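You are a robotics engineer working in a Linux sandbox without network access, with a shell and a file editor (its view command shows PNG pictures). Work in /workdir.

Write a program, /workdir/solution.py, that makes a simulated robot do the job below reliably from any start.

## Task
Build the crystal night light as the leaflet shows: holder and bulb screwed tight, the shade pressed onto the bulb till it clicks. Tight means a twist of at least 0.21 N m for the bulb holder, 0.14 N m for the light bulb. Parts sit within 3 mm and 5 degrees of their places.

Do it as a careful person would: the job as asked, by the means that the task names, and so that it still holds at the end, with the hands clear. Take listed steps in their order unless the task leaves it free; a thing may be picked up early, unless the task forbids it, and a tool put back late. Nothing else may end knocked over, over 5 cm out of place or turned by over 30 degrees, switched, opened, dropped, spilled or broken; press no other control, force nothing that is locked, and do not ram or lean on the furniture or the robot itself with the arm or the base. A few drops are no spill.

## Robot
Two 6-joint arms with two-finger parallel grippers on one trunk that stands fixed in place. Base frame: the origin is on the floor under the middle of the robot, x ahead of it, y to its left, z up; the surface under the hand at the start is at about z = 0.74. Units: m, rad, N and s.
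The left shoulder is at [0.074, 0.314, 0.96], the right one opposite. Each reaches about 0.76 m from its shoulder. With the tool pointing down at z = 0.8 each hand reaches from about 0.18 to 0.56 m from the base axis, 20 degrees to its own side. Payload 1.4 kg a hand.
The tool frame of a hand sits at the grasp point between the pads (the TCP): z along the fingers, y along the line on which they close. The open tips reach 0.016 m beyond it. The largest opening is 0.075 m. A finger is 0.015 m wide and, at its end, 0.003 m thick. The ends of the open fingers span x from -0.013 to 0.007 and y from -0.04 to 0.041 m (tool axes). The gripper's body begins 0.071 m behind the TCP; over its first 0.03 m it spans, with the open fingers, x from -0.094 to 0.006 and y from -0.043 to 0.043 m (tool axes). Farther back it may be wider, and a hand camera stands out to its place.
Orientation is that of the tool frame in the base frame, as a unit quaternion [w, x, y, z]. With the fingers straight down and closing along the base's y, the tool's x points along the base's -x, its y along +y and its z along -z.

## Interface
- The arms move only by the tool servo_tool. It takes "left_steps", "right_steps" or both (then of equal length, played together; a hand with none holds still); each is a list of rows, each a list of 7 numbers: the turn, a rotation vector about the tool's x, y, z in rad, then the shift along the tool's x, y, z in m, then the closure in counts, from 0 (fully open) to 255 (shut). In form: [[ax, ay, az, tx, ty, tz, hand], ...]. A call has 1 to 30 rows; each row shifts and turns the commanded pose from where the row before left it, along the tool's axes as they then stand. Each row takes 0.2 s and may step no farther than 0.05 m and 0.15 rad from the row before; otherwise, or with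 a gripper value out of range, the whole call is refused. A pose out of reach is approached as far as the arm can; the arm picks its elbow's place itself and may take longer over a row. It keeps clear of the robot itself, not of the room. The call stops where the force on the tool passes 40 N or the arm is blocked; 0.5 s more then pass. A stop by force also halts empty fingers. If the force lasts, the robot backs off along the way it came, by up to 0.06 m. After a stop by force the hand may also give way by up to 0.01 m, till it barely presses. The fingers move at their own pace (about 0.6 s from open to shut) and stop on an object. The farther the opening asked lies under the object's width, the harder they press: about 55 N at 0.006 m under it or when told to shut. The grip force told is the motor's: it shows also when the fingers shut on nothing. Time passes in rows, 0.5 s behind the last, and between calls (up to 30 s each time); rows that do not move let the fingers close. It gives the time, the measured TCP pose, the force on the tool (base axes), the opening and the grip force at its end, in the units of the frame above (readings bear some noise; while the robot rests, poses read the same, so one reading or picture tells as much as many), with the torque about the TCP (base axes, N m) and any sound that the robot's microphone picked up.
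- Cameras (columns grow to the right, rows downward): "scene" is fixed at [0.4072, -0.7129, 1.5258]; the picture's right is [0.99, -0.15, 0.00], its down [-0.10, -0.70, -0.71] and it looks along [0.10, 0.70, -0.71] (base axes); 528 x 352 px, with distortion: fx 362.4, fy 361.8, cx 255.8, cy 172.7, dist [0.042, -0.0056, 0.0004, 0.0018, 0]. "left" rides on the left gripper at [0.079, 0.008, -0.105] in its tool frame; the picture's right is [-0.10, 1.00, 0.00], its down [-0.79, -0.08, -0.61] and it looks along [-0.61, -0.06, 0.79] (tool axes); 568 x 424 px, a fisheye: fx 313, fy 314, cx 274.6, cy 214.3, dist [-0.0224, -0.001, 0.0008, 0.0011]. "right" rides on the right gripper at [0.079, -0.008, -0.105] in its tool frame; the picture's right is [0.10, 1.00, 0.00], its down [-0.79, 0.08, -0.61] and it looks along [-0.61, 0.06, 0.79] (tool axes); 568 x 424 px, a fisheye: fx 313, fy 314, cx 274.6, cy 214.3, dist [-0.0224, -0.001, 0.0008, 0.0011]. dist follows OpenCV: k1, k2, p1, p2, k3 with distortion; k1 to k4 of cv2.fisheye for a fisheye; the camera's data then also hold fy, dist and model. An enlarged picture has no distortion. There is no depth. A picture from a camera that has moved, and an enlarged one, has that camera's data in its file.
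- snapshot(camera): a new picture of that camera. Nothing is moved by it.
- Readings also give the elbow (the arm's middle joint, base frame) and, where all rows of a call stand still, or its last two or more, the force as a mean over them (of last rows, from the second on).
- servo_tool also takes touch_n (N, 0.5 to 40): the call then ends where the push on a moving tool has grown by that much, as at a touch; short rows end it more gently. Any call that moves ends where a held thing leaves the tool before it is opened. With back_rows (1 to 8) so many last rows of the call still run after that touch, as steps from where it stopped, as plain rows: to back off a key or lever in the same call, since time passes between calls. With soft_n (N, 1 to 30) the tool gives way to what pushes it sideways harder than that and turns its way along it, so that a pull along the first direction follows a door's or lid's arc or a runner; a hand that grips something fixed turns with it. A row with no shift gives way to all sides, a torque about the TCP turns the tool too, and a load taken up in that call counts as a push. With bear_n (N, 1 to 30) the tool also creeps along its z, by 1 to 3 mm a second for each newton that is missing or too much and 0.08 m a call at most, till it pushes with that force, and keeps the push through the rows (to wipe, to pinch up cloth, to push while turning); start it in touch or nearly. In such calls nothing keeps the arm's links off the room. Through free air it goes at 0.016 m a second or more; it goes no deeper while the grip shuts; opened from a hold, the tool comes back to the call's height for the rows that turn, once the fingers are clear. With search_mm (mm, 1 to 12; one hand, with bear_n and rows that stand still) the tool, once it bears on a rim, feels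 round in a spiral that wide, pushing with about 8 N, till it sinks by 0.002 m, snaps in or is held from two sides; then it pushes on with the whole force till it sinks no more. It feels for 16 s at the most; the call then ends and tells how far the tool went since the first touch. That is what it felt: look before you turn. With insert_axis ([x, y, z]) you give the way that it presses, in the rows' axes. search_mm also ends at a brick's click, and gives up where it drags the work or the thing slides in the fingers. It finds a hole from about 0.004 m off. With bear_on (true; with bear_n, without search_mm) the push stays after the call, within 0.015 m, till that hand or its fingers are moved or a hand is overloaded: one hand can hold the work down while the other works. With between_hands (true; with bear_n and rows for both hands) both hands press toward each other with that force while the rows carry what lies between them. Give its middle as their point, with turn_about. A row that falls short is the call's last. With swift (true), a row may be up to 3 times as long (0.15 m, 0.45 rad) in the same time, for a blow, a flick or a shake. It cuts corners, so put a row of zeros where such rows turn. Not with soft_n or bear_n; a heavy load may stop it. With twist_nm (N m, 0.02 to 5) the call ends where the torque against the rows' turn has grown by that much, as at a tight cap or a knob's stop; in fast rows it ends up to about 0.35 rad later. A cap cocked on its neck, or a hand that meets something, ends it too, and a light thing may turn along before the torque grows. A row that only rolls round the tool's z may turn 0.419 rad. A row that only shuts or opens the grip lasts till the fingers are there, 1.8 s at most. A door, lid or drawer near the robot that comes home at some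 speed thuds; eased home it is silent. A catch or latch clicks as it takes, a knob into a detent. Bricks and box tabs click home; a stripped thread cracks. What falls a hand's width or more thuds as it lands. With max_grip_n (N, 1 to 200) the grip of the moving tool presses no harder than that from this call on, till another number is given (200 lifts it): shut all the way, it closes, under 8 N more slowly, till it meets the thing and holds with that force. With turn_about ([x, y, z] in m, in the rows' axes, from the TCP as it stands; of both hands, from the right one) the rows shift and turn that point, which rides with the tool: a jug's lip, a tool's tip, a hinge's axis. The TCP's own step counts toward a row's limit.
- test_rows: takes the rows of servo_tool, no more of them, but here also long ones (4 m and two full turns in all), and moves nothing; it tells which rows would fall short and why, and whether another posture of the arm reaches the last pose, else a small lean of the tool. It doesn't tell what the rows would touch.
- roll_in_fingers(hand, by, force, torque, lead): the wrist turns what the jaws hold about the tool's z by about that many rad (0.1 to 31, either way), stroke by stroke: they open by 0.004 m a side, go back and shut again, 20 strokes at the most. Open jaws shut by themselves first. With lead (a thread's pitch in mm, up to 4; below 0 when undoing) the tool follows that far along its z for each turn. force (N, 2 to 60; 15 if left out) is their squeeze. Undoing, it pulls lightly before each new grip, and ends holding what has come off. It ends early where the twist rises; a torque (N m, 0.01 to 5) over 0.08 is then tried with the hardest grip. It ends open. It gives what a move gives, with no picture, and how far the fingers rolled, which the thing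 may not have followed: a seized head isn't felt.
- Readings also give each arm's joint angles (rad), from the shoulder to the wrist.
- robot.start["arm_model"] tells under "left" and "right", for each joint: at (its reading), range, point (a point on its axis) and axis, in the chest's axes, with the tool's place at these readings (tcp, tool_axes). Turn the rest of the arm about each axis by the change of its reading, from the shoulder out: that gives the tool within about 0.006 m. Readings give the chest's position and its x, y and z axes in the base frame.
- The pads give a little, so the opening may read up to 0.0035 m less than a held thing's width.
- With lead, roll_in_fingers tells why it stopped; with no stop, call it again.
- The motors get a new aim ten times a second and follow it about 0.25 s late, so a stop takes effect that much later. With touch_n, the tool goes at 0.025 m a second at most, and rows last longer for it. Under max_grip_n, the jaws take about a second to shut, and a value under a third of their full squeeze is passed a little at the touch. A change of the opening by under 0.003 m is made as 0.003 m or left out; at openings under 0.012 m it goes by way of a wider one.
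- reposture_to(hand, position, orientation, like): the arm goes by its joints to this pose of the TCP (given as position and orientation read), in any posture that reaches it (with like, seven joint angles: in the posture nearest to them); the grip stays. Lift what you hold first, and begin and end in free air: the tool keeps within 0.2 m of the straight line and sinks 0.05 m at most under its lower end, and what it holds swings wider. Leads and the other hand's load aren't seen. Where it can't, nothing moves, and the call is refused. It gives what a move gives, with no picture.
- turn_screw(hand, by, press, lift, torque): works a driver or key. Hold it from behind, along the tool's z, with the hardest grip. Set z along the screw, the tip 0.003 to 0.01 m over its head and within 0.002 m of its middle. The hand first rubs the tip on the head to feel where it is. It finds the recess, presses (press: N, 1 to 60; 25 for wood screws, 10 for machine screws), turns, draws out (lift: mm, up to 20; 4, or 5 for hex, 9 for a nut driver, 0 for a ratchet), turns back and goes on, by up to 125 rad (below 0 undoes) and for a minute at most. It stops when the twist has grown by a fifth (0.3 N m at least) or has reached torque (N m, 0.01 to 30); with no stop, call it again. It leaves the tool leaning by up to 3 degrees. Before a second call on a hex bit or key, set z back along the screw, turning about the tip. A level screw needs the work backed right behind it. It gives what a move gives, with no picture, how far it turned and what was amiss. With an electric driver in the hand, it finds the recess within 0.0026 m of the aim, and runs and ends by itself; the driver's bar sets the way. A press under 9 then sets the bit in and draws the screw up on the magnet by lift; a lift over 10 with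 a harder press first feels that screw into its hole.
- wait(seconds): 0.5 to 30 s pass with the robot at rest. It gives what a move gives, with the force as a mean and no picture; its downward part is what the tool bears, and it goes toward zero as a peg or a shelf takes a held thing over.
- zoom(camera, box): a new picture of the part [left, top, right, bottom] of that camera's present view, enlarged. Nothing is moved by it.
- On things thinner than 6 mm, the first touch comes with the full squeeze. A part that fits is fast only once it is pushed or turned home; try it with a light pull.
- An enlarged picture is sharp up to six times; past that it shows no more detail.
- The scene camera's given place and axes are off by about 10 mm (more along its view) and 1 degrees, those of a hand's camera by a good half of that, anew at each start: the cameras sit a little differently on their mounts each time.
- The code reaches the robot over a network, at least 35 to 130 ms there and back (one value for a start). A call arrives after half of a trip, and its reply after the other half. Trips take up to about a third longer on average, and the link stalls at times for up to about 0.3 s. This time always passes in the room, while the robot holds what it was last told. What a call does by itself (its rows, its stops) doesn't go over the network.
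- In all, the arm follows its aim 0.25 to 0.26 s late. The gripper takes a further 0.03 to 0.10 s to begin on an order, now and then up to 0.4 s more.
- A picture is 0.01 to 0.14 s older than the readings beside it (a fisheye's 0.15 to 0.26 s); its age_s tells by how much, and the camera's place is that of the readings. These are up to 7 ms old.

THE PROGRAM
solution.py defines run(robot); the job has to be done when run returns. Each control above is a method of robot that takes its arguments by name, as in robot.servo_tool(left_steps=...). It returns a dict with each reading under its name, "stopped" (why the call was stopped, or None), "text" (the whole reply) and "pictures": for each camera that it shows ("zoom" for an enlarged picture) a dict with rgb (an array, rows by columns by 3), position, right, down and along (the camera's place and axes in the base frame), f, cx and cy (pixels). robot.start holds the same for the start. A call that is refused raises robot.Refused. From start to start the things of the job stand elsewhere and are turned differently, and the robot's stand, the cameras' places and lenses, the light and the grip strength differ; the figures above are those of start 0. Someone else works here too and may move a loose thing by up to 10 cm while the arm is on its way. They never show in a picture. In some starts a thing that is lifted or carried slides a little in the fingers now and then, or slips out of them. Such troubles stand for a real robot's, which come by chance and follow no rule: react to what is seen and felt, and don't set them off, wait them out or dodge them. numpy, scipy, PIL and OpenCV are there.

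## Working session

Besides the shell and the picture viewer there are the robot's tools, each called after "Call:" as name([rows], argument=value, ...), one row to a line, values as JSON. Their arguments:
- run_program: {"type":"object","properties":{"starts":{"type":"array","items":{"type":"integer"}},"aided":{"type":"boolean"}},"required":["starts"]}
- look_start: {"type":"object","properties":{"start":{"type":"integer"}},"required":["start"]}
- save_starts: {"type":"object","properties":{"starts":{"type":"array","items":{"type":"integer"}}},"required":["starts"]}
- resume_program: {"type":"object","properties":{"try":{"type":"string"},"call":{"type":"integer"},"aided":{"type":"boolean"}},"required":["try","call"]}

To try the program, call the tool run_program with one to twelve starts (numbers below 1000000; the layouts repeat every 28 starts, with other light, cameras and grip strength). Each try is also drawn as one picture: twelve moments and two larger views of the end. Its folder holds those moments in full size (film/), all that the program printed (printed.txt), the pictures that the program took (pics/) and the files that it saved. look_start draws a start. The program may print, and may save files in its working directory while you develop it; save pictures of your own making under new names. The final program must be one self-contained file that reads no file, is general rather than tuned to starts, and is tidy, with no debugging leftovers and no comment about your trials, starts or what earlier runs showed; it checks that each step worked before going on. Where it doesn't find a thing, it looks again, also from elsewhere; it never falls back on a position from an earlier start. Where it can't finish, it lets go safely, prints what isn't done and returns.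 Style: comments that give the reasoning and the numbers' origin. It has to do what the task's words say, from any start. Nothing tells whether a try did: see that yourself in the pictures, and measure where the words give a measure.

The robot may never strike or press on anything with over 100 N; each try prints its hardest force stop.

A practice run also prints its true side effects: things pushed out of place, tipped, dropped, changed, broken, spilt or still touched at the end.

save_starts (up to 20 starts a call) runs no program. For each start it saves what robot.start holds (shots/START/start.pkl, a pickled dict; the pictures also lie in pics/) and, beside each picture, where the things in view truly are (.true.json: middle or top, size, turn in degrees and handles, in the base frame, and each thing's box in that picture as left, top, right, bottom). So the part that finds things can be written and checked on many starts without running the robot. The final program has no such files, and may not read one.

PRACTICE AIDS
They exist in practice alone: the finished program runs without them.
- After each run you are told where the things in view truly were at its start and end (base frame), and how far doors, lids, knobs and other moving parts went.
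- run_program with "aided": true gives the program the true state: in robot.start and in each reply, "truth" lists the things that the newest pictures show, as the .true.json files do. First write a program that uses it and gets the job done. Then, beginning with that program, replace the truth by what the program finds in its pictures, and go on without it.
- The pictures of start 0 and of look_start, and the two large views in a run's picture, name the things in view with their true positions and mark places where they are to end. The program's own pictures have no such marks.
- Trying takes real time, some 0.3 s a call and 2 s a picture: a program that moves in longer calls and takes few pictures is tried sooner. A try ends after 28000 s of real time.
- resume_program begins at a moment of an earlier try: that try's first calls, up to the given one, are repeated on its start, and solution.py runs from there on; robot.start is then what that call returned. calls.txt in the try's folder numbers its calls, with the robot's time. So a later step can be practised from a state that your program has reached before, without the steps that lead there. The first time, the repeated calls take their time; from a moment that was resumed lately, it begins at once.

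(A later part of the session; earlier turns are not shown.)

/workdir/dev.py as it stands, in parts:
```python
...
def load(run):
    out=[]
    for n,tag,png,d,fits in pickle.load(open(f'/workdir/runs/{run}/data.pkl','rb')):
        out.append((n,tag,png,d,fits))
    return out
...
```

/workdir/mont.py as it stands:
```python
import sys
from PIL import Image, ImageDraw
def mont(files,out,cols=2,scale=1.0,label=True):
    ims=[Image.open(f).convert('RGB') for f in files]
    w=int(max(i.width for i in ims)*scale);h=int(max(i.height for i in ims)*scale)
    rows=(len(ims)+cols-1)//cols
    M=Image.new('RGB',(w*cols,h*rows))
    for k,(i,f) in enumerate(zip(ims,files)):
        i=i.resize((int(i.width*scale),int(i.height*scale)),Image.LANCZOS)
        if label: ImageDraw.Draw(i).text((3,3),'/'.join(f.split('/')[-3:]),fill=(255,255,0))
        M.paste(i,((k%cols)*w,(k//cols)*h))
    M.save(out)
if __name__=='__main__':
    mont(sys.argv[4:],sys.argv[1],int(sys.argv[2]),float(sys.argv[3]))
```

```bash
cd /workdir; cat src/h_hands.py src/i_build.py
```

```text
# ----------------------------------------------------------------------------------------------
# Taking things and putting them down
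# ----------------------------------------------------------------------------------------------
class Grip:
    """How a part is taken: where on its axis (m), how wide it is there, how hard (N), and at
    which leans of the fingers against its axis (degrees) it can go on the lamp."""

    def __init__(self, place, width, force, leans, either_end=False, lying=0):
        self.place, self.width, self.force, self.either_end = place, width, force, either_end
        self.leans, self.lying = np.array(leans) * DEG, lying * DEG


GRIPS = {
    COLLAR: Grip(0.0, 0.034, 14, (20, 70)),
    LARGE_BALL: Grip(0.0, 0.046, 14, (20, 80), True),
    BEAD: Grip(0.001, 0.024, 12, (20, 80), True),
    SMALL_BALL: Grip(0.0, 0.037, 12, (20, 90), True),
    DISH: Grip(0.004, 0.022, 14, (20, 60)),
    SLEEVE: Grip(0.004, 0.022, 12, (20, 110), True, lying=90),
    HOLDER: Grip(0.003, 0.030, 15, (25, 100), lying=90),
    BULB: Grip(0.0142, 0.0418, 12, (25, 100), lying=72),
    SHADE: Grip(0.040, 0.0145, 30, (40, 70)),
    FOOT: Grip(0.06, 0.010, 50, (20, 90)),
}
ANY_LEAN = np.array([-130, 131]) * DEG
# Where on the pads (x, z) the part may sit, from the safest place to the corner of the fingers.
SEATS = np.array([(-2, 0, 4), (-1, 0, 8), (0, 0, 10), (0.8, 0, 11.5), (1.4, 0, 12.5), (2, 0, 13.4)]) * 1e-3


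class Grasp:
    def __init__(self, p, rot, opening, hold, cost, seat):
        self.p, self.rot, self.opening, self.hold, self.cost = p, rot, opening, hold, cost
        self.kind = (round(lean_of(hold.axis) / DEG), seat)  # grasps of one kind hold the part alike


def lean_of(axis):
    """Angle between a part's axis (tool axes) and the fingers, positive away from the camera."""
    return np.arctan2(-axis[..., 0], -axis[..., 2])


def upright(hold, centre, yaw):
    """Tool pose with that heading that holds the part upright at centre."""
    rot = attitude(yaw, lean_of(hold.axis))
    rot = swing(rot @ hold.axis, UP) @ rot
    return centre - rot @ hold.centre, rot


class Hands(Eyes):
    def grasps(self, arm, thing, leans):
        """The ways to take a thing at such leans that are in reach and clear of the rest, cheapest first."""
        shape, grip = thing.shape, GRIPS[thing.shape]
        opening = min(WIDEST, grip.width + 0.014)
        ends = [thing.axis, -thing.axis] if grip.either_end else [thing.axis]
        yaws = np.array([turn(UP * a) for a in np.arange(0, 360, 10) * DEG])
        local = (yaws[:, None] @ np.array([attitude(0, a) for a in np.arange(*leans, 5 * DEG)])).reshape(-1, 3, 3)
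        rot = np.concatenate([np.c_[np.array(across(a)).T, a] @ local for a in ends])
        axis = np.repeat(ends, len(local), 0)
        keep = (rot[:, 2, 2] < 0.05) & (np.abs(rot[:, 2, 1]) < 0.3) & (joint_room(arm.cal.joints(thing.centre, rot)) > -0.1)
        i, k = np.repeat(np.flatnonzero(keep), len(SEATS)), np.tile(np.arange(len(SEATS)), keep.sum())
        rot, axis = rot[i], axis[i]
        p = thing.centre + axis * grip.place - np.einsum("nij,nj->ni", rot, SEATS[k])
        q = arm.cal.joints(p, rot)
        room = np.minimum(joint_room(q), joint_room(arm.cal.joints(p + 0.045 * UP, rot)))
        rot, axis, p, q, room, k = (a[room > 0.08] for a in (rot, axis, p, q, room, k))
        if not len(q):
            return []
        centres, radii = arm.spheres(q, opening, load=False)
        tips = np.r_[TIPS, np.zeros(len(radii) - len(TIPS), bool)]
        floor = self.room.floor_distance(centres) - radii
        others = self.room.distance(centres, [shape]) - radii
        itself = (thing.distance(centres) - radii).min(1)
        low, near, far = floor[:, tips].min(1), others[:, tips].min(1), np.minimum(floor, others)[:, ~tips].min(1)
        ok = (low > 0.0008) & (near > 0.001) & (far > 0.004) & (itself > 0.001)
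        cost = (0.25 * k + np.clip(0.0025 - low, 0, 1) * 300 + np.clip(0.006 - near, 0, 1) * 400
                + np.clip(0.02 - far, 0, 1) * 100 + np.clip(0.4 - room, 0, 1) * 4 + 4 * np.abs(rot[:, 2, 1])
                + 0.3 * np.abs(q[:, 5]))
        return [Grasp(p[n], rot[n], opening, Hold(thing, rot[n].T @ (thing.centre - p[n]), rot[n].T @ axis[n]), cost[n], k[n])
                for n in np.argsort(cost) if ok[n]]

    def take(self, arm, grasp):
        """Goes over the thing, looks at it on the way down, grips it and lifts it."""
        thing, rot = grasp.hold.thing, grasp.rot
        arm.closure = closure_for(grasp.opening)
        arm.travel(arm.reach(grasp.p + 0.045 * UP, rot), rest=2)
        sign = np.sign(thing.axis @ rot @ grasp.hold.axis)
        for height, doubt in ((0.016, 0.01), (0.004, 0.004)):
            self.measure(arm, thing, doubt)
            arm.line(thing.centre - rot @ grasp.hold.centre + height * UP, rot, 0.012)
        self.measure(arm, thing, 0.003)
        p = thing.centre - rot @ grasp.hold.centre
        n = arm.nudges
        self.say("at grasp", arm.settle(p, rot, grasp.hold.centre, 0.0012, 0.0009, 0.035), arm.nudges - n, (arm.pose()[0] - p) * 1000)
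        arm.grip(0, GRIPS[thing.shape].force)
        p, rot = arm.pose()
        centre = rot.T @ (thing.centre - p)
        arm.held, thing.mark = Hold(thing, centre * [1, 0, 1], unit(rot.T @ thing.axis * sign * [1, 0, 1])), None
        self.say("gripped", arm.opening, arm.reply[arm.side + "_grasp_force"], centre * 1000, grasp.hold.centre * 1000)
        arm.line(p + 0.04 * UP, rot, rest=2)
        self.check_hold(arm)

    def let_go(self, arm):
        hold, (p, rot) = arm.held, arm.pose()
        hold.thing.centre, hold.thing.axis = p + rot @ hold.centre, rot @ hold.axis
        arm.grip(min(WIDEST, GRIPS[hold.thing.shape].width + 0.014))
        arm.held = None

    def free_spots(self, arm, thing):
        """Level places with room round them, those that suit the arm and lie near the thing first."""
        x, y = np.meshgrid(np.arange(0.26, 0.56, 0.02), np.arange(-0.5, 0.5, 0.02))
        spots = np.c_[x.ravel(), y.ravel(), [TABLE + 0.012] * x.size]
        edges = np.min([np.ones(len(spots))] + [np.abs(b.outside(spots)) for b in self.room.boards], 0)
        space = self.room.distance(spots, [thing.shape]) - thing.shape.reach
        out = np.hypot(spots[:, 0] - 0.06, spots[:, 1] - 0.3 * MIRROR[arm.side][1])
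        cost = (10 * np.abs(out - 0.37) + 60 * np.clip(0.05 - space, 0, 1) + 10 * np.clip(0.12 - np.abs(spots[:, 1]), 0, 1)
                + 2 * np.linalg.norm(flat(thing.centre) - spots * [1, 1, 0], axis=1))
        found = []
        for n in np.argsort(cost):
            if edges[n] > thing.shape.reach + 0.005 and space[n] > 0.02 and all(norm(spots[n] - s) > 0.06 for s in found):
                found.append(spots[n])
        return [np.r_[s[:2], self.room.level(s)] for s in found[:4]]

    def plan_shift(self, user, thing):
        """A grasp and a place to put the thing down, after which the user arm can take it for the lamp."""
        shape, grip = thing.shape, GRIPS[thing.shape]
        fallback = None
        for arm in (user, user.other):
            picks = {g.kind: g for g in reversed(self.grasps(arm, thing, ANY_LEAN))}
            if not picks:
                continue
            # It ends standing if it can, or else lying with its top as far from the robot as the wrist allows.
            tilt = grip.lying or np.arccos(abs(thing.axis[2]))
            ways = [(0.0, 0.0)] * (shape is not BULB) + [(tilt, a * DEG) for a in (0, 50, -50, 85, -85, 110, -110) if tilt > 0.3]
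            for tilt, azimuth in ways:
                for spot in self.free_spots(user, thing):
                    axis = leaning(tilt, user.heading(spot) + azimuth)
                    there = Thing(shape, spot + shape.depth(axis) * UP, axis)
                    pairs = [(picks[g.kind], g) for g in self.grasps(arm, there, ANY_LEAN) if g.kind in picks]
                    if pairs:
                        pick, drop = min(pairs, key=lambda pair: pair[0].cost + pair[1].cost)
                        then = self.grasps(user, there, grip.leans)
                        if then and then[0].cost < 1.5 and drop.cost < 2.5:
                            return arm, pick, drop
                        fallback = fallback or (arm, pick, drop)
        if not fallback:
            raise Trouble("there is no way to take the %s" % shape.name)
        return fallback

    def put_down(self, arm, drop):
        """Sets the thing in the hand down where that grasp would take it up."""
        hold, there = arm.held, drop.hold.thing
        axis = drop.rot @ drop.hold.axis

        def over(height):
            rot = swing(drop.rot @ hold.axis, axis) @ drop.rot
            if angle(drop.rot @ hold.axis, axis) > 0.2:
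                raise Trouble("the %s has turned in the fingers" % there.shape.name)
            return there.centre + height * UP - rot @ hold.centre, rot

        arm.travel(arm.reach(*over(0.03)), rest=2)
        self.check_hold(arm)
        arm.line(*over(0.006), 0.012)
        arm.settle(*over(0.0), hold.centre, 0.004, 0.001, 0.03, 4)
        self.let_go(arm)
        p, rot = arm.pose()
        arm.line(p + 0.045 * UP, rot, rest=2)
        self.measure(arm, hold.thing, 0.015)


# ----------------------------------------------------------------------------------------------
# Building the lamp
# ----------------------------------------------------------------------------------------------
def seat_height(shape):
    """Height of a part's middle over the table in the finished lamp."""
    return DOME + sum(s.top - s.bottom for s in STACK[:STACK.index(shape)]) - shape.bottom


def pivoted(hold, by):
    return Hold(hold.thing, hold.centre, turn([0, by, 0]) @ hold.axis)


def pivot_needed(hold, depth):
    """How far the hand has to lean over so that a rod that deep through the part misses the gripper."""
    for by in np.arange(0, 60, 1) * DEG:
        rod = hold.centre + np.linspace(0, depth, 30)[:, None] * pivoted(hold, by).axis
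        if np.min(np.linalg.norm(rod[:, None] - BODY[:, :3], axis=2) - BODY[:, 3]) > 0.015:
            return by
    return by


class Builder(Hands):
    def way_down(self, arm, hold):
        """The heading at which a part goes down the rod best, and how far over its seat it must be let go."""
        shape, foot = hold.thing.shape, self.room.things[FOOT].centre
        seat = seat_height(shape)
        late = pivoted(hold, pivot_needed(hold, ROD_TOP - seat))
        gaps, best = np.array([0.002, 0.012, 0.022, 0.035]), (np.inf, 0, 0)
        before, arm.held = arm.held, Hold(hold.thing, np.zeros(3), UP)
        for yaw in arm.heading(foot) + np.arange(-70, 71, 10) * DEG:
            top = arm.cal.joints(*upright(hold, foot + (ROD_TOP + 0.025 - shape.bottom) * UP, yaw))
            p, rot = upright(late, foot + seat * UP, yaw)
            q = arm.cal.joints(p + gaps[:, None] * UP, np.array([rot] * len(gaps)))
            room = min(joint_room(top), joint_room(q).min())
            if room > 0.06:
                clear = arm.clearance(q, GRIPS[shape].width + 0.014, [FOOT] + STACK[:STACK.index(shape)], load=False)
                cost = np.where(clear > 0.005, gaps * 60 + np.clip(0.02 - clear, 0, 1) * 50, np.inf)
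                cost += np.clip(0.35 - room, 0, 1) * 4 + 0.5 * abs(yaw - arm.heading(foot))
                best = min(best, (cost.min(), yaw, gaps[cost.argmin()]))
        arm.held = before
        return best

    def thread(self, arm):
        """Slips the part in the hand over the rod and guides it down to its seat."""
        hold, foot = arm.held, self.room.things[FOOT]
        shape = hold.thing.shape
        cost, yaw, gap = self.way_down(arm, hold)
        self.say("way", cost, (yaw - arm.heading(foot.centre)) / DEG, gap)
        tip = foot.centre + ROD_TOP * UP

        def over(height):
            return upright(hold, tip + (height - shape.bottom) * UP, yaw)

        arm.travel(arm.reach(*over(0.025)), rest=2)
        self.check_hold(arm)
        tip = self.find_rod(arm, tip, 0.01)
        arm.line(*over(0.014), 0.012)
        arm.settle(*over(0.012), hold.centre, 0.0015, 0.003)
        self.check_hold(arm, 0.003)
        tip = self.find_rod(arm, tip, 0.003)
        for height in (0.005, -0.004):
            n = arm.nudges
            self.say("  step", height, arm.settle(*over(height), hold.centre + shape.bottom * hold.axis, 0.0008, 0.002, 0.04), arm.nudges - n, (arm.pose()[0] + arm.pose()[1] @ (hold.centre + shape.bottom * hold.axis) - tip - height * UP) * 1000)
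        self.truth(shape, FOOT)
        seat = seat_height(shape) + gap - ROD_TOP + shape.bottom
        by = pivot_needed(hold, ROD_TOP - seat_height(shape))
        for height in (-0.015, max(seat, shape.bottom - 0.05)):
            arm.line(*over(height), 0.008)
            self.say("  down", height, (arm.pose()[0] - over(height)[0]) * 1000, arm.reply[arm.side + "_contact_force"])
        self.check_hold(arm, 0.003)
        if by:
            arm.grip(0, 6)
            hold.axis = pivoted(hold, by).axis
            arm.line(*over(height), 0.02, hold.centre, swing_step=0.05)
            self.say("  pivot", by / DEG, (arm.pose()[0] - over(height)[0]) * 1000, arm.opening)
            self.check_hold(arm)
            self.truth(shape, FOOT)
        arm.line(*over(seat), 0.012)
        self.say("  seat", (arm.pose()[0] - over(seat)[0]) * 1000, arm.reply[arm.side + "_contact_force"], arm.opening)
        self.let_go(arm)
        hold.thing.centre, hold.thing.axis = tip + (seat_height(shape) - ROD_TOP) * UP, UP
        p, rot = arm.pose()
        arm.line(p - (shape.radius + 0.022) * unit(flat(rot[:, 2])) + 0.012 * UP, rot, rest=2)
        self.measure(arm, hold.thing)
        self.truth(shape, FOOT)
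```

```bash
cd /workdir; cat src/j_screw.py src/x2.py src/e17.py src/e6.py
```

```text
# ----------------------------------------------------------------------------------------------
# Screwing and pressing
# ----------------------------------------------------------------------------------------------
class Thread:
    """A part that screws on: what it goes onto, the height of its middle over the table when it is
    home and when it is only set on (m), and the twist that it gets (N m)."""

    def __init__(self, onto, home, loose, twist):
        self.onto, self.home, self.loose, self.twist = onto, home, loose, twist


THREADS = {HOLDER: Thread(SLEEVE, 0.202, 0.208, 0.36), BULB: Thread(HOLDER, 0.240, 0.248, 0.26)}
PITCH = 0.0015


class Fitter(Builder):
    def steady(self):
        """The left hand takes hold of the large ball, since the lamp spins at half the twist needed."""
        arm, ball = self.left, self.room.things[LARGE_BALL]
        options = []
        for lean in np.arange(58, 75, 2) * DEG:
            for yaw in arm.heading(ball.centre) + np.arange(-60, 61, 10) * DEG:
                for k, seat in enumerate(SEATS):
                    p, rot = upright(Hold(ball, seat, attitude(0, lean).T @ UP), ball.centre, yaw)
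                    back = -unit(flat(rot[:, 2]))
                    q = arm.cal.joints(p + np.outer([0, 0.02, 0.045], back), np.array([rot] * 3))
                    if joint_room(q).min() > 0.08:
                        gap = arm.clearance(q, 0.062, [LARGE_BALL]).min()
                        options.append((gap - 0.0004 * k - 0.001 * abs(yaw - arm.heading(ball.centre)), gap, rot, seat, back))
        _, gap, rot, seat, back = max(options, key=lambda o: o[0])
        self.say("steady", gap, lean_of(rot.T @ UP) / DEG, seat * 1000)
        arm.closure = closure_for(0.062)
        arm.travel(arm.reach(ball.centre - rot @ seat + 0.045 * back + 0.006 * UP, rot), rest=2)
        for away, doubt in ((0.022, 0.012), (0, 0.005)):
            self.measure(arm, ball, doubt, 0.4)
            arm.line(ball.centre - rot @ seat + away * (back + 0.1 * UP), rot, 0.012)
        arm.settle(ball.centre - rot @ seat, rot, seat, 0.0015, 0.0015, tries=4)
        arm.grip(0, 22)
        self.say("steadied", arm.opening)

    def release_lamp(self):
        arm = self.left
        arm.grip(0.062)
        p, rot = arm.pose()
        arm.line(p - 0.045 * unit(flat(rot[:, 2])) + 0.006 * UP, rot)

    def sweep(self, arm, hold, centre):
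        """The headings between which the hand can turn a part there, from the left to the right."""
        yaws = arm.heading(centre) + np.arange(-75, 76, 5) * DEG
        p, rot = (np.array(a) for a in zip(*[upright(hold, centre, yaw) for yaw in yaws]))
        q = arm.cal.joints(p, rot)
        # With its fifth joint nearly straight the wrist has to whip round, and the hand strays.
        ok = (joint_room(q) > 0.07) & (np.abs(q[:, 4] - np.pi / 2) < 1.1)
        ok[ok] = arm.clearance(q[ok], 0.06, list(SOLIDS), load=False) > 0.005
        runs = np.split(np.arange(len(yaws)), np.flatnonzero(~ok))
        run = max((r[ok[r]] for r in runs), key=len)
        return (yaws[run[-1]], yaws[run[0]]) if len(run) else (0, 0)

    def set_on(self, arm):
        """Sets the part in the hand onto its thread and gives it a first turn."""
        hold = arm.held
        shape = hold.thing.shape
        thread = THREADS[shape]
        below = self.room.things[thread.onto]
        rise = thread.loose - (below.centre[2] - self.room.things[FOOT].centre[2])

        def over(height, yaw=None):
            return upright(hold, below.centre + (rise + height) * UP, first if yaw is None else yaw)

        (first, last), (high, _) = (self.sweep(arm, hold, below.centre + (rise + h) * UP) for h in (0, 0.024))
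        first = min(first, high, arm.heading(below.centre) + 35 * DEG)
        last = max(last, first - 70 * DEG)
        self.say("set_on", lean_of(hold.axis) / DEG, first / DEG, last / DEG, rise)
        arm.travel(arm.reach(*over(0.024)), rest=2)
        end = hold.centre + shape.bottom * hold.axis
        for height, doubt, level in ((0.016, 0.012, 0.0015), (0.009, 0.003, 0.0008)):
            self.check_hold(arm, 0.004)
            self.measure(arm, below, doubt, 0.4, upright=True)
            end = hold.centre + shape.bottom * hold.axis
            arm.line(*over(height), 0.012)
            self.say("  step", arm.settle(*over(height), end, level, 0.002, 0.02))
        self.peek(arm, "over", below.centre + 0.025 * UP, 0.04)
        self.say("  step", arm.settle(*over(0.004), end, 0.0008, 0.0015, 0.02, 5))
        arm.line(*over(-0.004), 0.004, rest=2)
        self.say("  on", (arm.pose()[0] - over(0)[0]) * 1000, arm.reply[arm.side + "_contact_force"])
        self.truth(shape, FOOT)
        self.peek(arm, "on", below.centre + 0.025 * UP, 0.04)
        ok = arm.line(*over(-0.003, last), 0.03, hold.centre, swing_step=0.1, twist_nm=0.12)
        self.say("  turned", ok, (arm.pose()[0] - over(0, last)[0]) * 1000)
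        self.truth(shape, FOOT)
        self.let_go(arm)
        hold.thing.axis = UP
        p, rot = arm.pose()
        arm.line(p + 0.03 * UP, rot, rest=2)
        self.truth(shape, FOOT)

    def screw(self, arm, thing):
        """Turns a part that sits on its thread, stroke by stroke, till it is home; then tightens it."""
        shape, grip = thing.shape, GRIPS[thing.shape]
        thread, seat = THREADS[shape], np.array([0, 0, 0.007])
        options = []
        for lean in np.arange(25, 66, 5) * DEG:
            axis = attitude(0, lean).T @ UP
            hold = Hold(thing, seat - grip.place * axis, axis)
            first, last = self.sweep(arm, hold, thing.centre)
            if joint_room(arm.cal.joints(*upright(hold, thing.centre + 0.03 * UP, (first + last) / 2))) > 0.05:
                options.append((first - last - 0.5 * lean, first, last, hold))
        _, first, last, hold = max(options, key=lambda o: o[0])
        middle = (first + last) / 2
        self.say("screw", lean_of(hold.axis) / DEG, (first - last) / DEG)
        opening = closure_for(grip.width + 0.018)

        def stroke(start, end, force, twist, pace):
            """Swings back with open fingers, grips and turns; tells whether the twist stopped it."""
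            arm.closure = opening
            arm.line(*upright(hold, thing.centre, start), 0.04, hold.centre, pause=1)
            arm.closure = 255
            sink = PITCH * (start - end) / (2 * np.pi) + 0.001
            done = arm.line(*upright(hold, thing.centre - sink * UP, end), 0.04, hold.centre, swing_step=pace, pause=1,
                            rest=0, max_grip_n=force, twist_nm=twist)
            p, rot = arm.pose()
            self.say("  stroke", done, (start - np.arctan2(-rot[1, 0], -rot[0, 0])) / DEG, (p + rot @ hold.centre - thing.centre) * 1000, arm.reply["right_torque"][2], rotvec(arm.cal.tool(arm.command)[1] @ rot.T)[2], self.extra(arm))
            self.truth(shape, FOOT, HOLDER)
            return not done

        def look():
            arm.closure = opening
            arm.line(*upright(hold, thing.centre, first), 0.04, hold.centre, pause=1, rest=2)
            self.measure(arm, thing, 0.005, upright=True)

        arm.closure = opening
        arm.travel(arm.reach(*upright(hold, thing.centre + 0.03 * UP, middle)), rest=2)
        self.measure(arm, thing, 0.008, upright=True)
        arm.line(*upright(hold, thing.centre, middle), 0.015)
        for n in range(24):
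            if n % 4 == 0:
                look()
            if stroke(first, last, grip.force, 0.5 * thread.twist, 0.14):
                break
        self.save("seated")
        for twist in self.twists:
            stroke(middle + 0.4, middle - 0.5, self.force, twist, 0.04)
        arm.closure = opening
        arm.line(*upright(hold, thing.centre + 0.035 * UP, middle), 0.03, hold.centre, pause=1, rest=2)
        self.measure(arm, thing, 0.005, upright=True)


# ---- development harness ----
import pickle,time,traceback
np.set_printoptions(precision=2,suppress=True,linewidth=200)
F=open('log.txt','w');IMS=[];DATA=[]
SH={s.name:s for s in [COLLAR,LARGE_BALL,BEAD,SMALL_BALL,DISH,SLEEVE,HOLDER,BULB,FOOT,SHADE]}
def axes_all(tilts,step=20):
    return [leaning(t*DEG,a) for t in tilts for a in np.arange(0,2*np.pi,2*np.pi/max(1,int(360*np.sin(t*DEG)/step)))]
def fmt(w): return '%.4g'%w if isinstance(w,(float,np.floating)) else str(w)
class Dev(Fitter):
    def now(s): return max(s.left.reply['time'],s.right.reply['time'])
    def say(s,*w): print('%.0f'%s.now(),*map(fmt,w),file=F,flush=True)
    def truth(s,*shapes):
        r=max((s.left.reply,s.right.reply),key=lambda r:r['time'])
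        s.say('   TRUTH',*['%s %s t%d y%d;'%(t['name'][-6:],t['centre'],t['tilt'],t['yaw']) for t in r.get('truth',[]) if SH.get(t['name']) in shapes])
    def show(s,v,fits,*w,quiet=False):
        n=len(IMS);quiet or s.say('#%d'%n,*[f.shape.name[-6:]+' %.2f/%.2f'%(f.score,f.shown) for f in fits[:3]],*w)
        im=np.clip(v.rgb,0,255).astype(np.uint8).copy()
        DATA.append((n,w[0] if w else '',cv2.imencode('.png',im)[1],dict(f=v.f,c=v.c,k=v.k,eye=v.eye,axes=v.axes,q=v.q,tool=v.tool,opening=v.opening),[(f.shape.name,f.centre,f.axis,f.score) for f in fits]))
        for f,col in zip(fits,[(255,0,0),(0,255,0),(0,255,255),(255,0,255)]*9):
            for p in v.lines(f.shape,f.centre,f.axis,7/v.scale(f.centre))[3]:
                if np.abs(p).max()<5000: cv2.circle(im,tuple(int(x) for x in np.round(p*16)),14,col,-1,cv2.LINE_AA,4)
        cv2.putText(im,'%d %s %s'%(n,w[0] if w else '',' '.join('%.2f'%f.score for f in fits[:3])),(5,24),0,.8,(255,255,0),2,cv2.LINE_AA)
        cv2.imwrite('d%03d.jpg'%n,im[...,::-1]);IMS.append(n)
    def peek(s,arm,tag,c=None,r=.06): s.show(arm.snapshot() if c is None else arm.zoom(c,r),[],tag)
    def from_truth(s):
        T={t['name']:t for t in s.robot.start['truth']};s.T=T
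        for n,t in sorted(T.items(),key=lambda x:'board' not in x[0]):
            c=np.array(t['centre'])
            if 'board' in n: s.room.boards.append(Box([*c[:2],.744],[.12,.13,.004],t['yaw']*DEG))
            if n in SH:
                if SH[n] is FOOT:c[2]=TABLE
                th=Thing(SH[n],c,UP);th.tilt=t['tilt'] if 4<t['tilt']<170 else 0
                if th.tilt: th.axis=leaning(th.tilt*DEG,0)
                s.new_mark(th);s.room.things[SH[n]]=th
    def dev_survey(s,arm):
        m=MIRROR[arm.side];views=[];known=set();foot=s.room.things[FOOT]
        mine=[t for t in s.room.things.values() if t.shape is FOOT or (t.shape in STACK)==(arm.side=='left')]
        for i,(x,y,z,yaw,lean) in enumerate([(.26,.3,.99,0,0),(.42,.3,.98,0,5),(.38,.25,.98,70,0),(.36,.38,.98,-80,0),(.32,.15,.99,-45,10),(.3,.3,.9,-25,25),(.36,.36,.88,-60,35)]):
            try: arm.travel(arm.reach(np.array([x,y,z])*m,attitude(yaw*DEG*m[1],lean*DEG)),rest=2)
            except Trouble as e: s.say('skip',i,e);continue
            v=arm.snapshot();views.append(v);fits=[]
            for t in mine:
                if not v.usable(v.project(t.centre)) or v.covered(t.centre): continue
                A=axes_all([t.tilt],15) if t.tilt and t.shape not in known else [t.axis]
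                f=s.match(v,t.shape,t.centre,A,.035 if i<2 else .015,.15)
                if f.score>.5 and f.shown>.6:
                    if t.tilt and t.shape not in known:
                        z=arm.zoom(f.centre,t.shape.reach*1.5);g=s.match(z,t.shape,f.centre,axes_all([t.tilt],8),.008);s.show(z,[g],'tilt');t.axis=g.axis;known.add(t.shape)
                    arm.cal.note(v,f,t.mark);fits.append(f)
            s.show(v,fits,'survey',quiet=True)
            if not arm.cal.tips: s.find_fingertips(arm)
            if arm.cal.sightings:
                P=arm.cal.solve()
                for t in mine: t.centre=P.get(t.mark,t.centre)
        s.say(arm.cal.x[:6]/DEG,arm.cal.x[6:12]*1000,arm.cal.x[12:]/DEG)
        for t in mine:
            s.say(t.shape.name,(t.centre-s.T[t.shape.name]['centre'])*1000+[0,0,98*(t.shape is FOOT)])
            if t.shape is not FOOT: t.centre[2]=s.T[t.shape.name]['centre'][2]
    def extra(s,arm):
        return [k+':'+str(v)[:200] for k,v in arm.reply.items() if not k.startswith(('left_','right_','chest')) and k not in ('text','time','truth','pictures') and v not in (None,{}) and 'allow' not in k and not k.startswith('stopped')]
    def retruth(s):
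        for t in s.robot.snapshot(camera='scene')['truth']:
            th=s.room.things.get(SH.get(t['name']))
            if th and th.mark and norm(flat(th.centre-t['centre']))>.012:
                s.say('MOVED',t['name']);th.centre[:2]=t['centre'][:2];s.new_mark(th)
    def save(s,name='state'):
        pickle.dump(([(t.shape.name,t.centre,t.axis,t.mark) for t in s.room.things.values()],[(b.centre,b.half,b.axes) for b in s.room.boards],
          [(a.cal.__dict__,a.command,a.closure,a.q,a.held and (a.held.thing.shape.name,a.held.centre,a.held.axis)) for a in (s.left,s.right)],s.marks),open(name+'.pkl','wb'))
    def restore(s,path):
        T,B,A,s.marks=pickle.load(open('/workdir/runs/'+path+'.pkl','rb'))
        for n,c,a,m in T: s.room.things[SH[n]]=Thing(SH[n],c,a);s.room.things[SH[n]].mark=m
        for c,h,a in B: s.room.boards.append(Box(c,h));s.room.boards[-1].axes=a
        for a,(cal,c,cl,q,h) in zip((s.left,s.right),A):
            a.cal.__dict__=cal;a.command,a.closure,a.q=c,cl,q;a.held=h and Hold(s.room.things[SH[h[0]]],h[1],h[2])
            r=s.robot.start;k=a.side+'_';a.read(s.robot.reposture_to(hand=a.side,position=list(r[k+'position']),orientation=list(r[k+'orientation']),like=list(r[k+'joint angles'])));a.command=np.delete(r[k+'joint angles'],2);s.say('resync',(a.q-q)*1000,(a.q-a.command)*1000)
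    def park(s,arm):
        m=MIRROR[arm.side];arm.travel(arm.reach(np.array([.25,.52,1.0])*m,attitude(.8*m[1],.5)))
MOVES=[];_send=Arm.send
def send(s,commands,rest=1,**o):
    q0,c0=s.q,s.command;ok=_send(s,commands,rest,**o);MOVES.append(dict(side=s.side,t=s.reply['time'],q0=q0,c0=c0,q=s.q,c=s.command,n=len(commands),rest=rest,goal=getattr(s,'goal',None),ok=ok,held=s.held is not None,F=s.reply[s.side+'_contact_force'],T=s.reply[s.side+'_torque']));s.goal=None
    if not ok: print('  STOP',s.reply['text'][:300].replace('\n',' ') if not s.reply['stopped'] else s.reply['stopped'],file=F,flush=True)
    return ok
Arm.send=send;_follow=Arm.follow
def follow(s,path,*a,**o): s.goal=path[-1];return _follow(s,path,*a,**o)
Arm.follow=follow
def run(robot):
    if 'left' not in robot.start.get('pictures',{}): robot.start['pictures']={k:robot.snapshot(camera=k)['pictures'][k] for k in ('left','right')}
    j=Dev(robot)
    try: experiment(j)
    except Exception: print(traceback.format_exc()[-1500:],file=F,flush=True)
    pickle.dump(DATA,open('data.pkl','wb'));pickle.dump(MOVES,open('moves.pkl','wb'))
def jac(q,side):
    p,rot,_=forward(q,side);J=np.zeros((6,6))
    for i in range(6):
        d=np.zeros(6);d[i]=1e-5;p1,r1,_=forward(q+d,side);J[:3,i]=(p1-p)/1e-5;J[3:,i]=rotvec(r1@rot.T)/1e-5
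    return J
def experiment(j):
    j.restore('029_start19/state');R=j.right;L=j.left;b=j.room.things[BULB];s=j.room.things[SHADE]
    bc=b.centre.copy();j.say('bulb',bc*1000)
    j.release_lamp();y=L.heading(bc)
    L.travel(L.reach(np.r_[bc[:2],1.03]-.17*leaning(np.pi/2,y),attitude(y,80*DEG)),rest=2)
    G=j.grasps(R,s,GRIPS[SHADE].leans);j.say('grasps',len(G),[(g.kind,round(g.cost,1)) for g in G[:30:3]])
    def yaw_for(h):
        o=[(min(joint_room(R.cal.joints(*upright(h,bc+z*UP,y))) for z in (.04,.1)),y) for y in R.heading(bc)+np.arange(-60,61,10)*DEG];return max(o)
    G=[g for g in G if yaw_for(g.hold)[0]>.25];g=min(G,key=lambda g:g.cost+lean_of(g.hold.axis));j.say(g.kind,yaw_for(g.hold))
    try: j.take(R,g)
    except Trouble as e:
        j.say('trouble',e)
        if not R.held: raise
    h=R.held;j.truth(SHADE);y=yaw_for(h)[1];over=lambda z:upright(h,bc+z*UP,y)
    R.travel(R.reach(*over(.1)),rest=2);R.settle(*over(.1),h.centre,.0015,.003,.02);j.truth(SHADE,BULB);j.save('over')
    def look():
        p,rot=R.pose();sc=Thing(SHADE,p+rot@h.centre,rot@h.axis)
        try:
            j.measure(L,sc,.015,.1);t=Thing(HOLDER,j.room.things[HOLDER].centre,UP);j.measure(L,t,.012,.1,upright=True);j.say('left sees',(sc.centre-t.centre)*1000,sc.axis)
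        except Trouble as e: j.say(e)
    look();j.peek(L,'whole');j.peek(R,'whole')
    for z in (.08,.06,.05,.04,.035,.03,.025,.02,.015,.01):
        R.line(*over(z),.008,rest=2);p,rot=R.pose();e=p+rot@h.centre-bc
        j.say('z',z,e*1000,R.reply['right_contact_force'],j.extra(R));j.truth(SHADE,BULB)
        if e[2]-z>.006: break
    look();j.save('sat')
    p0,rot0=R.pose();goal=over(0);K=np.array([80,80,80,10,10,10.]);J=jac(R.q,'right');base=R.command.copy();fix=np.zeros(6)
    for F in (4,8,12,16,20,24,28,32,36):
        p,rot=R.pose();e=np.r_[(goal[0]-p)[:2],0,rotvec(goal[1]@rot.T)];fix+=.7*np.linalg.solve(J,e)
        ok=R.send(list(np.linspace(R.command,base+fix+J.T@[0,0,-F,0,0,0]/K,4)[1:]),rest=2);p,rot=R.pose()
        j.say('press',F,ok,(p+rot@h.centre-bc)*1000,rotvec(goal[1]@rot.T)/DEG,R.reply['right_contact_force'],R.reply['right_torque'],(R.command-R.q)*1000,j.extra(R));j.truth(SHADE,BULB)
        if not ok or 'click' in R.reply['text']: break
    j.say(R.reply['text'][-600:])
    R.send(list(np.linspace(R.command,R.q,4)[1:]));j.let_go(R);R.line(R.pose()[0]+.025*UP);j.truth(SHADE,BULB);look();j.save()
def experiment(j):
    j.from_truth();L=j.left;j.park(j.right);j.dev_survey(L)
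    for shape in STACK:
        j.retruth();t=j.room.things[shape];G=j.grasps(L,t,GRIPS[shape].leans)
        W={}
        for g in G:
            k=round(lean_of(g.hold.axis)/DEG)
            if k not in W: W[k]=j.way_down(L,g.hold)[0]
            g.cost+=W[k]+abs(k-45)*DEG
        g=min(G,key=lambda g:g.cost);j.say('=== grasp',shape.name,len(G),g.cost,lean_of(g.hold.axis)/DEG,g.hold.centre*1000)
        j.take(L,g)
        try: j.thread(L)
        except Lost as e:
            if e.shape is not FOOT: raise
            j.retruth();j.thread(L)
    j.park(L)
    j.retruth();R=j.right;j.dev_survey(R);j.park(R);j.save()
```

```bash
cd /workdir; ls runs; cat runs/032*/log.txt | cut -c1-330; ls runs/032*/ start0 start0/pics
```

```text
001_start0
003_start0
004_start0
004_start2
004_start4
005_start0
005_start3
006_start0
007_start0
008_start19
008_start5
009_start5
010_start14
010_start5
011_start5
012_start14
012_start3
012_start5
013_start5
014_start5
015_start5
016_start15
016_start8
017_start11
018_start11
019_start19
020_start19
021_start19
022_start19
023_start19
024_start19
025_start19
026_start19
027_start19
028_start19
029_start19
030_start19
031_start19
032_start19
826 resync [  0.    0.    0.   -1.6 -39.   -5. ] [-3.2 -1.2 -1.   1.2  1.5  1. ]
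827 resync [ 43.   10.6 -45.   49.  165.  155. ] [-5.2 -1.2  0.   0.8 -3.5 -1. ]
827 bulb [404.87  20.57 980.06]
832 grasps 424 [((55, np.int64(2)), np.float64(0.5)), ((40, np.int64(2)), np.float64(0.5)), ((50, np.int64(2)), np.float64(0.5)), ((60, np.int64(2)), np.float64(0.5)), ((50, np.int64(2)), np.float64(0.6)), ((60, np.int64(2)), np.float64(0.6)), ((50, np.int64(2)), np.float64(0.6)), ((40, np.int64(2)), np.float64(0.6)), ((65, np.i
832 (45, np.int64(2)) (np.float64(0.38795420243324674), np.float64(0.748894850978305))
837 #0 pshade 0.76/0.70 measure [ 2.13  0.43 -2.51] 0.3407
839 #1 pshade 0.81/0.81 measure [ 1.76 -0.91  1.23] 0.2857
840 #2 pshade 0.82/0.85 measure [-0.91 -0.14 -0.75] 0.2773
842 at grasp 0.8181 2 [1.12 0.43 0.1 ]
844 gripped 0.0139 30.2 [26.97 -1.   37.69] [28.28  0.   38.28]
845 #3 pshade 0.80/0.93 hold [0.74 0.27 1.13] 0.524 [27.71  0.27 38.82] 44.42 -0.5121
845    TRUTH pshade [0.431, -0.315, 0.835] t0 y-70;
852    TRUTH t bulb [0.408, 0.023, 0.98] t0 y126; pshade [0.404, 0.02, 1.084] t1 y-29;
852 #4 pshade 0.85/1.00 measure [ 3.71 -2.68 -5.09] 0.6668
852 #5 holder 0.67/0.90 measure [ 3.73 -1.5  -5.05] 1.89
852 left sees [ -3.12  -4.47 143.17] [ 0.   -0.01  1.  ]
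852 #6 whole
852 #7 whole
854 z 0.08 [ 0.    2.76 79.79] [1.9, 2.4, 2.0] []
854    TRUTH t bulb [0.408, 0.023, 0.98] t0 y126; pshade [0.405, 0.024, 1.062] t1 y-28;
856 z 0.06 [ 0.62  1.77 59.83] [1.9, 1.6, 1.1] []
856    TRUTH t bulb [0.408, 0.023, 0.98] t0 y126; pshade [0.406, 0.022, 1.042] t1 y-28;
857 z 0.05 [ 2.04  0.92 51.88] [2.7, 2.2, 0.8] []
857    TRUTH t bulb [0.408, 0.023, 0.98] t0 y126; pshade [0.408, 0.021, 1.033] t1 y-28;
858 z 0.04 [ 2.26  2.38 43.93] [1.2, 2.1, 1.6] []
858    TRUTH t bulb [0.408, 0.023, 0.98] t0 y126; pshade [0.408, 0.023, 1.026] t1 y-28;
860 z 0.035 [ 3.13  0.8  42.44] [1.7, 2.6, 1.8] []
860    TRUTH t bulb [0.408, 0.023, 0.98] t0 y126; pshade [0.409, 0.022, 1.024] t1 y-28;
860 #8 pshade 0.89/0.97 measure [ 4.13 -2.9  -5.85] 0.4624
860 #9 holder 0.64/0.88 measure [ 4.49 -2.63 -4.93] 0.7126
860 left sees [ 0.31 -1.53 81.93] [-0.01 -0.02  1.  ]
862 press 4 True [-1.37 -2.92 36.25] [ 0.12 -0.41  0.24] [0.7, 0.6, -0.5] [-0.03, -0.1, 0.01] [ -4.5    0.76  22.67  29.75 -10.02  10.  ] []
862    TRUTH t bulb [0.408, 0.023, 0.98] t0 y126; pshade [0.404, 0.019, 1.017] t1 y-28;
863 press 8 True [-5.8  -4.87 29.62] [ 0.76 -1.58 -0.04] [1.5, 1.4, 0.5] [0.08, -0.09, 0.02] [-1.66 24.34 27.61 63.46 -1.97  8.96] []
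863    TRUTH t bulb [0.408, 0.023, 0.98] t0 y126; pshade [0.402, 0.02, 1.011] t5 y-25;
865 press 12 True [-7.69 -6.5  24.39] [ 1.32 -2.23 -0.04] [-1.3, 0.7, 6.5] [0.05, -0.12, -0.03] [ 1.14 41.02 50.66 77.74  3.9   8.14] []
865    TRUTH t bulb [0.408, 0.023, 0.98] t0 y126; pshade [0.404, 0.021, 1.006] t10 y-24;
866 press 16 True [-8.13 -6.51 21.08] [ 1.39 -1.92 -0.11] [-0.9, -0.5, 12.1] [0.04, -0.08, 0.02] [ 1.33 62.95 69.92 98.24  5.75  9.29] []
866    TRUTH t bulb [0.408, 0.023, 0.98] t0 y126; pshade [0.404, 0.021, 1.006] t10 y-24;
868 press 20 True [-7.47 -6.94 20.32] [ 1.2  -1.4  -0.08] [-2.4, -1.9, 17.5] [0.07, -0.1, 0.04] [  2.22  91.05  87.1  122.74   5.66  11.67] []
868    TRUTH t bulb [0.408, 0.023, 0.98] t0 y126; pshade [0.404, 0.021, 1.006] t11 y-24;
870 press 24 True [-6.41 -6.56 16.39] [ 1.28 -1.37  0.  ] [-3.9, -2.3, 20.1] [0.08, -0.12, 0.01] [  3.11 113.62 100.86 152.92   4.4   13.34] []
870    TRUTH t bulb [0.408, 0.023, 0.98] t0 y126; pshade [0.404, 0.021, 1.006] t8 y-23;
871 press 28 True [-5.92 -6.68 10.95] [ 1.57 -1.57  0.08] [-3.2, -3.9, 21.6] [0.09, -0.17, 0.01] [  3.99 130.16 119.57 178.36   1.76  14.93] []
871    TRUTH t bulb [0.408, 0.023, 0.98] t0 y126; pshade [0.404, 0.021, 1.006] t7 y-23;
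873 press 32 True [-3.45 -5.43  6.27] [ 1.39 -1.12  0.16] [-3.8, -4.2, 26.3] [0.12, -0.14, 0.02] [  4.89 145.71 137.21 215.67  -3.3   17.47] []
873    TRUTH t bulb [0.408, 0.024, 0.98] t0 y126; pshade [0.405, 0.022, 1.006] t5 y-23;
874 press 36 True [ 0.26 -1.35  5.17] [ 0.5  -0.03  0.17] [-3.9, -3.9, 30.4] [0.05, -0.12, -0.01] [  3.77 164.72 152.53 274.05  -9.48  18.57] []
874    TRUTH t bulb [0.411, 0.026, 0.981] t1 y126; pshade [0.408, 0.025, 1.007] t6 y-23;
874  0.023, 1.391, 0.016]
left_elbow: [-0.111, 0.403, 1.107]
right_position: [0.4089, 0.0026, 1.021]
right_orientation: [0.317, -0.344, 0.877, 0.108]
right_contact_force: [-3.9, -3.9, 30.4]
right_mean force: [-3.55, -3.64, 30.49]
right_torque: [0.05, -0.12, -0.01]
right_gripper_width: 0.0139
right_grasp_force: 28.0
right_joint angles: [0.723, 0.281, 0.0, 1.445, 0.733, 1.585, -0.028]
right_elbow: [0.13, -0.239, 1.214]
right joints allow a turn about the tool's z of: [2.094, -2.094]
chest position: [-0.0006, -0.0002, 0.96]
chest axes: [[1.0, 0.0, 0.0006], [0.0, 1.0, 0.0002], [-0.0006, -0.0002, 1.0]]
Traceback (most recent call last):
  File "solution.py", line 1473, in run
    try: experiment(j)
         ~~~~~~~~~~^^^
  File "solution.py", line 1514, in experiment
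    R.send(list(np.linspace(R.command,R.q,4)[1:]));j.let_go(R);R.line(R.pose()[0]+.025*UP);j.truth(SHADE,BULB);look();j.save()
    ~~~~~~^^^^^^^^^^^^^^^^^^^^^^^^^^^^^^^^^^^^^^^^
  File "solution.py", line 1464, in send
    q0,c0=s.q,s.command;ok=_send(s,commands,rest,**o);MOVES.append(dict(side=s.side,t=s.reply['time'],q0=q0,c0=c0,q=s.q,c=s.command,n=len(commands),rest=rest,goal=getattr(s,'goal',None),ok=ok,held=s.held is not None,F=s.reply[s.side+'_contact_force'],T=s.reply[s.side+'_torque']));s.goal=None
                           ~~~~~^^^^^^^^^^^^^^^^^^^^^
  File "solution.py", line 700, in send
    self.read(self.robot.servo_tool(**{self.side + "_steps": rows[i:i + 30]}, **options))
              ~~~~~~~~~~~~~~~~~~~~~^^^^^^^^^^^^^^^^^^^^^^^^^^^^^^^^^^^^^^^^^^^^^^^^^^^^^
Refused: row 1 steps farther than a row can; nothing moved

runs/032_start19/:
calls.txt
d000.jpg
d001.jpg
d002.jpg
d003.jpg
d004.jpg
d005.jpg
d006.jpg
d007.jpg
d008.jpg
d009.jpg
data.pkl
film
film.png
log.txt
moves.pkl
over.pkl
pics
printed.txt
sat.pkl
solution.py

start0:
pics

start0/pics:
000_left.json
000_left.png
000_right.json
000_right.png
000_scene.json
000_scene.png
```

View /workdir/start0/pics/000_scene.png

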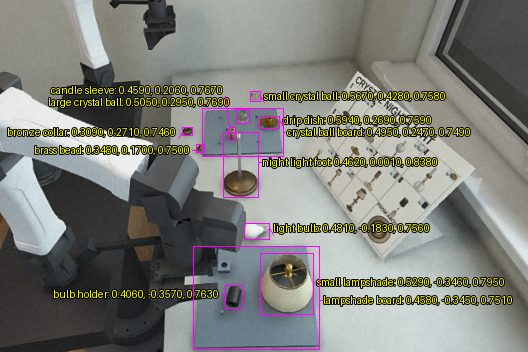

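```bash
cd /workdir; ls v | head -80; ls runs/001_start0/pics runs/003_start0/pics runs/004_start0/pics | head -80; cat runs/032_start19/calls.txt | tail -60 | cut -c1-150
```

```text
a.png
b.png
c.png
t1.pkl
runs/001_start0/pics:
000_left.json
000_left.png
000_right.json
000_right.png
000_scene.json
000_scene.png
001_zoom.json
001_zoom.png
002_zoom.json
002_zoom.png
003_zoom.json
003_zoom.png
004_zoom.json
004_zoom.png
005_zoom.json
005_zoom.png
006_zoom.json
006_zoom.png
007_zoom.json
007_zoom.png
008_zoom.json
008_zoom.png

runs/003_start0/pics:
000_left.json
000_left.png
000_right.json
000_right.png
000_scene.json
000_scene.png
067_left.json
067_left.png
068_zoom.json
068_zoom.png

runs/004_start0/pics:
000_left.json
000_left.png
000_right.json
000_right.png
000_scene.json
000_scene.png
003_left.json
003_left.png
006_left.json
006_left.png
008_left.json
008_left.png
010_left.json
010_left.png
013_left.json
013_left.png
015_left.json
015_left.png
017_left.json
017_left.png
020_left.json
020_left.png
022_left.json
022_left.png
025_left.json
025_left.png
027_left.json
027_left.png
030_left.json
030_left.png
032_left.json
032_left.png
034_left.json
034_left.png
037_left.json
037_left.png
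039_left.json
039_left.png
041_left.json
041_left.png
044_left.json
044_left.png
046_left.json
521 790.5 s servo_tool
522 795.2 s servo_tool
523 801.2 s servo_tool
524 806.0 s servo_tool
525 806.0 s zoom
526 807.3 s servo_tool
527 811.2 s servo_tool
528 812.7 s servo_tool
529 814.8 s servo_tool
530 816.1 s servo_tool
531 818.3 s servo_tool
532 819.6 s servo_tool
533 821.8 s servo_tool
534 823.2 s servo_tool
535 825.4 s servo_tool
536 827.5 s servo_tool
537 825.6 s zoom
538 825.7 s snapshot
539 825.7 s snapshot
540 826.5 s reposture_to
541 827.3 s reposture_to
542 828.2 s servo_tool
543 829.4 s servo_tool
544 831.8 s servo_tool
545 833.9 s servo_tool
546 836.9 s servo_tool
547 836.9 s zoom
548 838.6 s servo_tool
549 838.7 s zoom
550 839.8 s servo_tool
551 839.8 s zoom
552 841.1 s servo_tool
553 842.2 s servo_tool
554 843.8 s servo_tool
555 845.4 s servo_tool
556 845.4 s zoom
557 846.7 s servo_tool
558 849.4 s servo_tool
559 851.0 s servo_tool
560 852.1 s servo_tool
561 852.2 s zoom
562 852.4 s zoom
563 852.6 s snapshot
564 852.7 s snapshot
565 854.2 s servo_tool
566 855.8 s servo_tool
567 857.1 s servo_tool
568 858.5 s servo_tool
569 859.6 s servo_tool
570 859.7 s zoom
571 859.9 s zoom
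572 861.7 s servo_tool
573 863.2 s servo_tool
574 864.8 s servo_tool
575 866.3 s servo_tool
576 867.9 s servo_tool
577 869.5 s servo_tool
578 871.0 s servo_tool
579 872.6 s servo_tool
580 874.1 s servo_tool
```

```bash
cd /workdir; python3 mont.py v/a.png 3 0.8 runs/032_start19/d000.jpg runs/032_start19/d002.jpg runs/032_start19/d003.jpg runs/032_start19/d004.jpg runs/032_start19/d007.jpg runs/032_start19/d008.jpg
```

```text
(no output)
```

View /workdir/v/a.png

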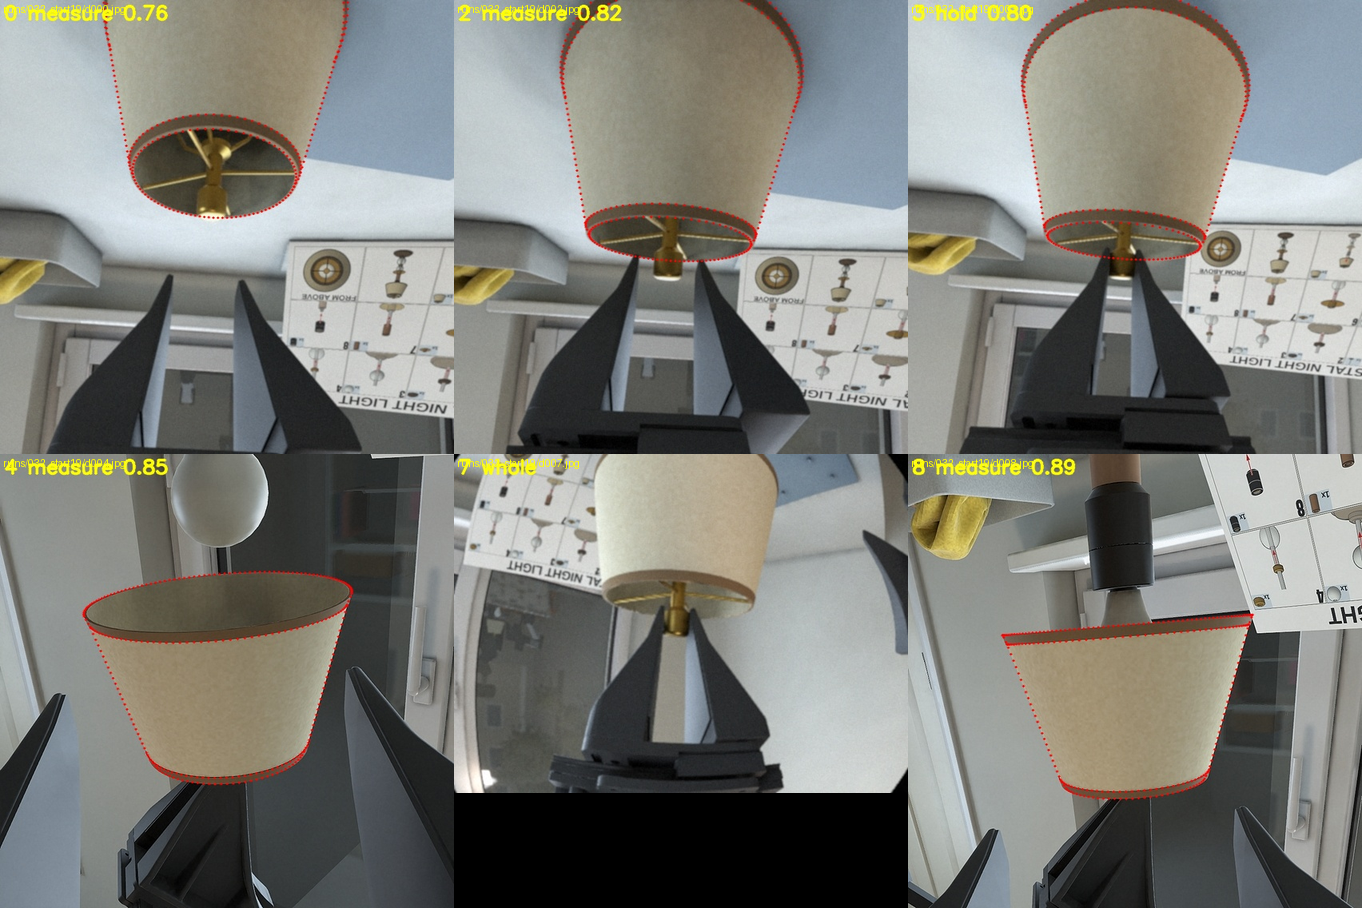

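```bash
cd /workdir; cat > t19.py <<'E'
import pickle,cv2,numpy as np
D=pickle.load(open('runs/032_start19/data.pkl','rb'))
im=cv2.imdecode(D[0][2],1)[...,::-1]
a=cv2.resize(im[120:290,150:390],None,fx=3.2,fy=3.2,interpolation=cv2.INTER_CUBIC)
a=(255*(a/255.)**.7).astype(np.uint8)
cv2.imwrite('v/b.png',a)
E
python3 t19.py; python3 mont.py v/a.png 4 0.6 runs/001_start0/pics/00[1-8]_zoom.png
```

```text
(no output)
```

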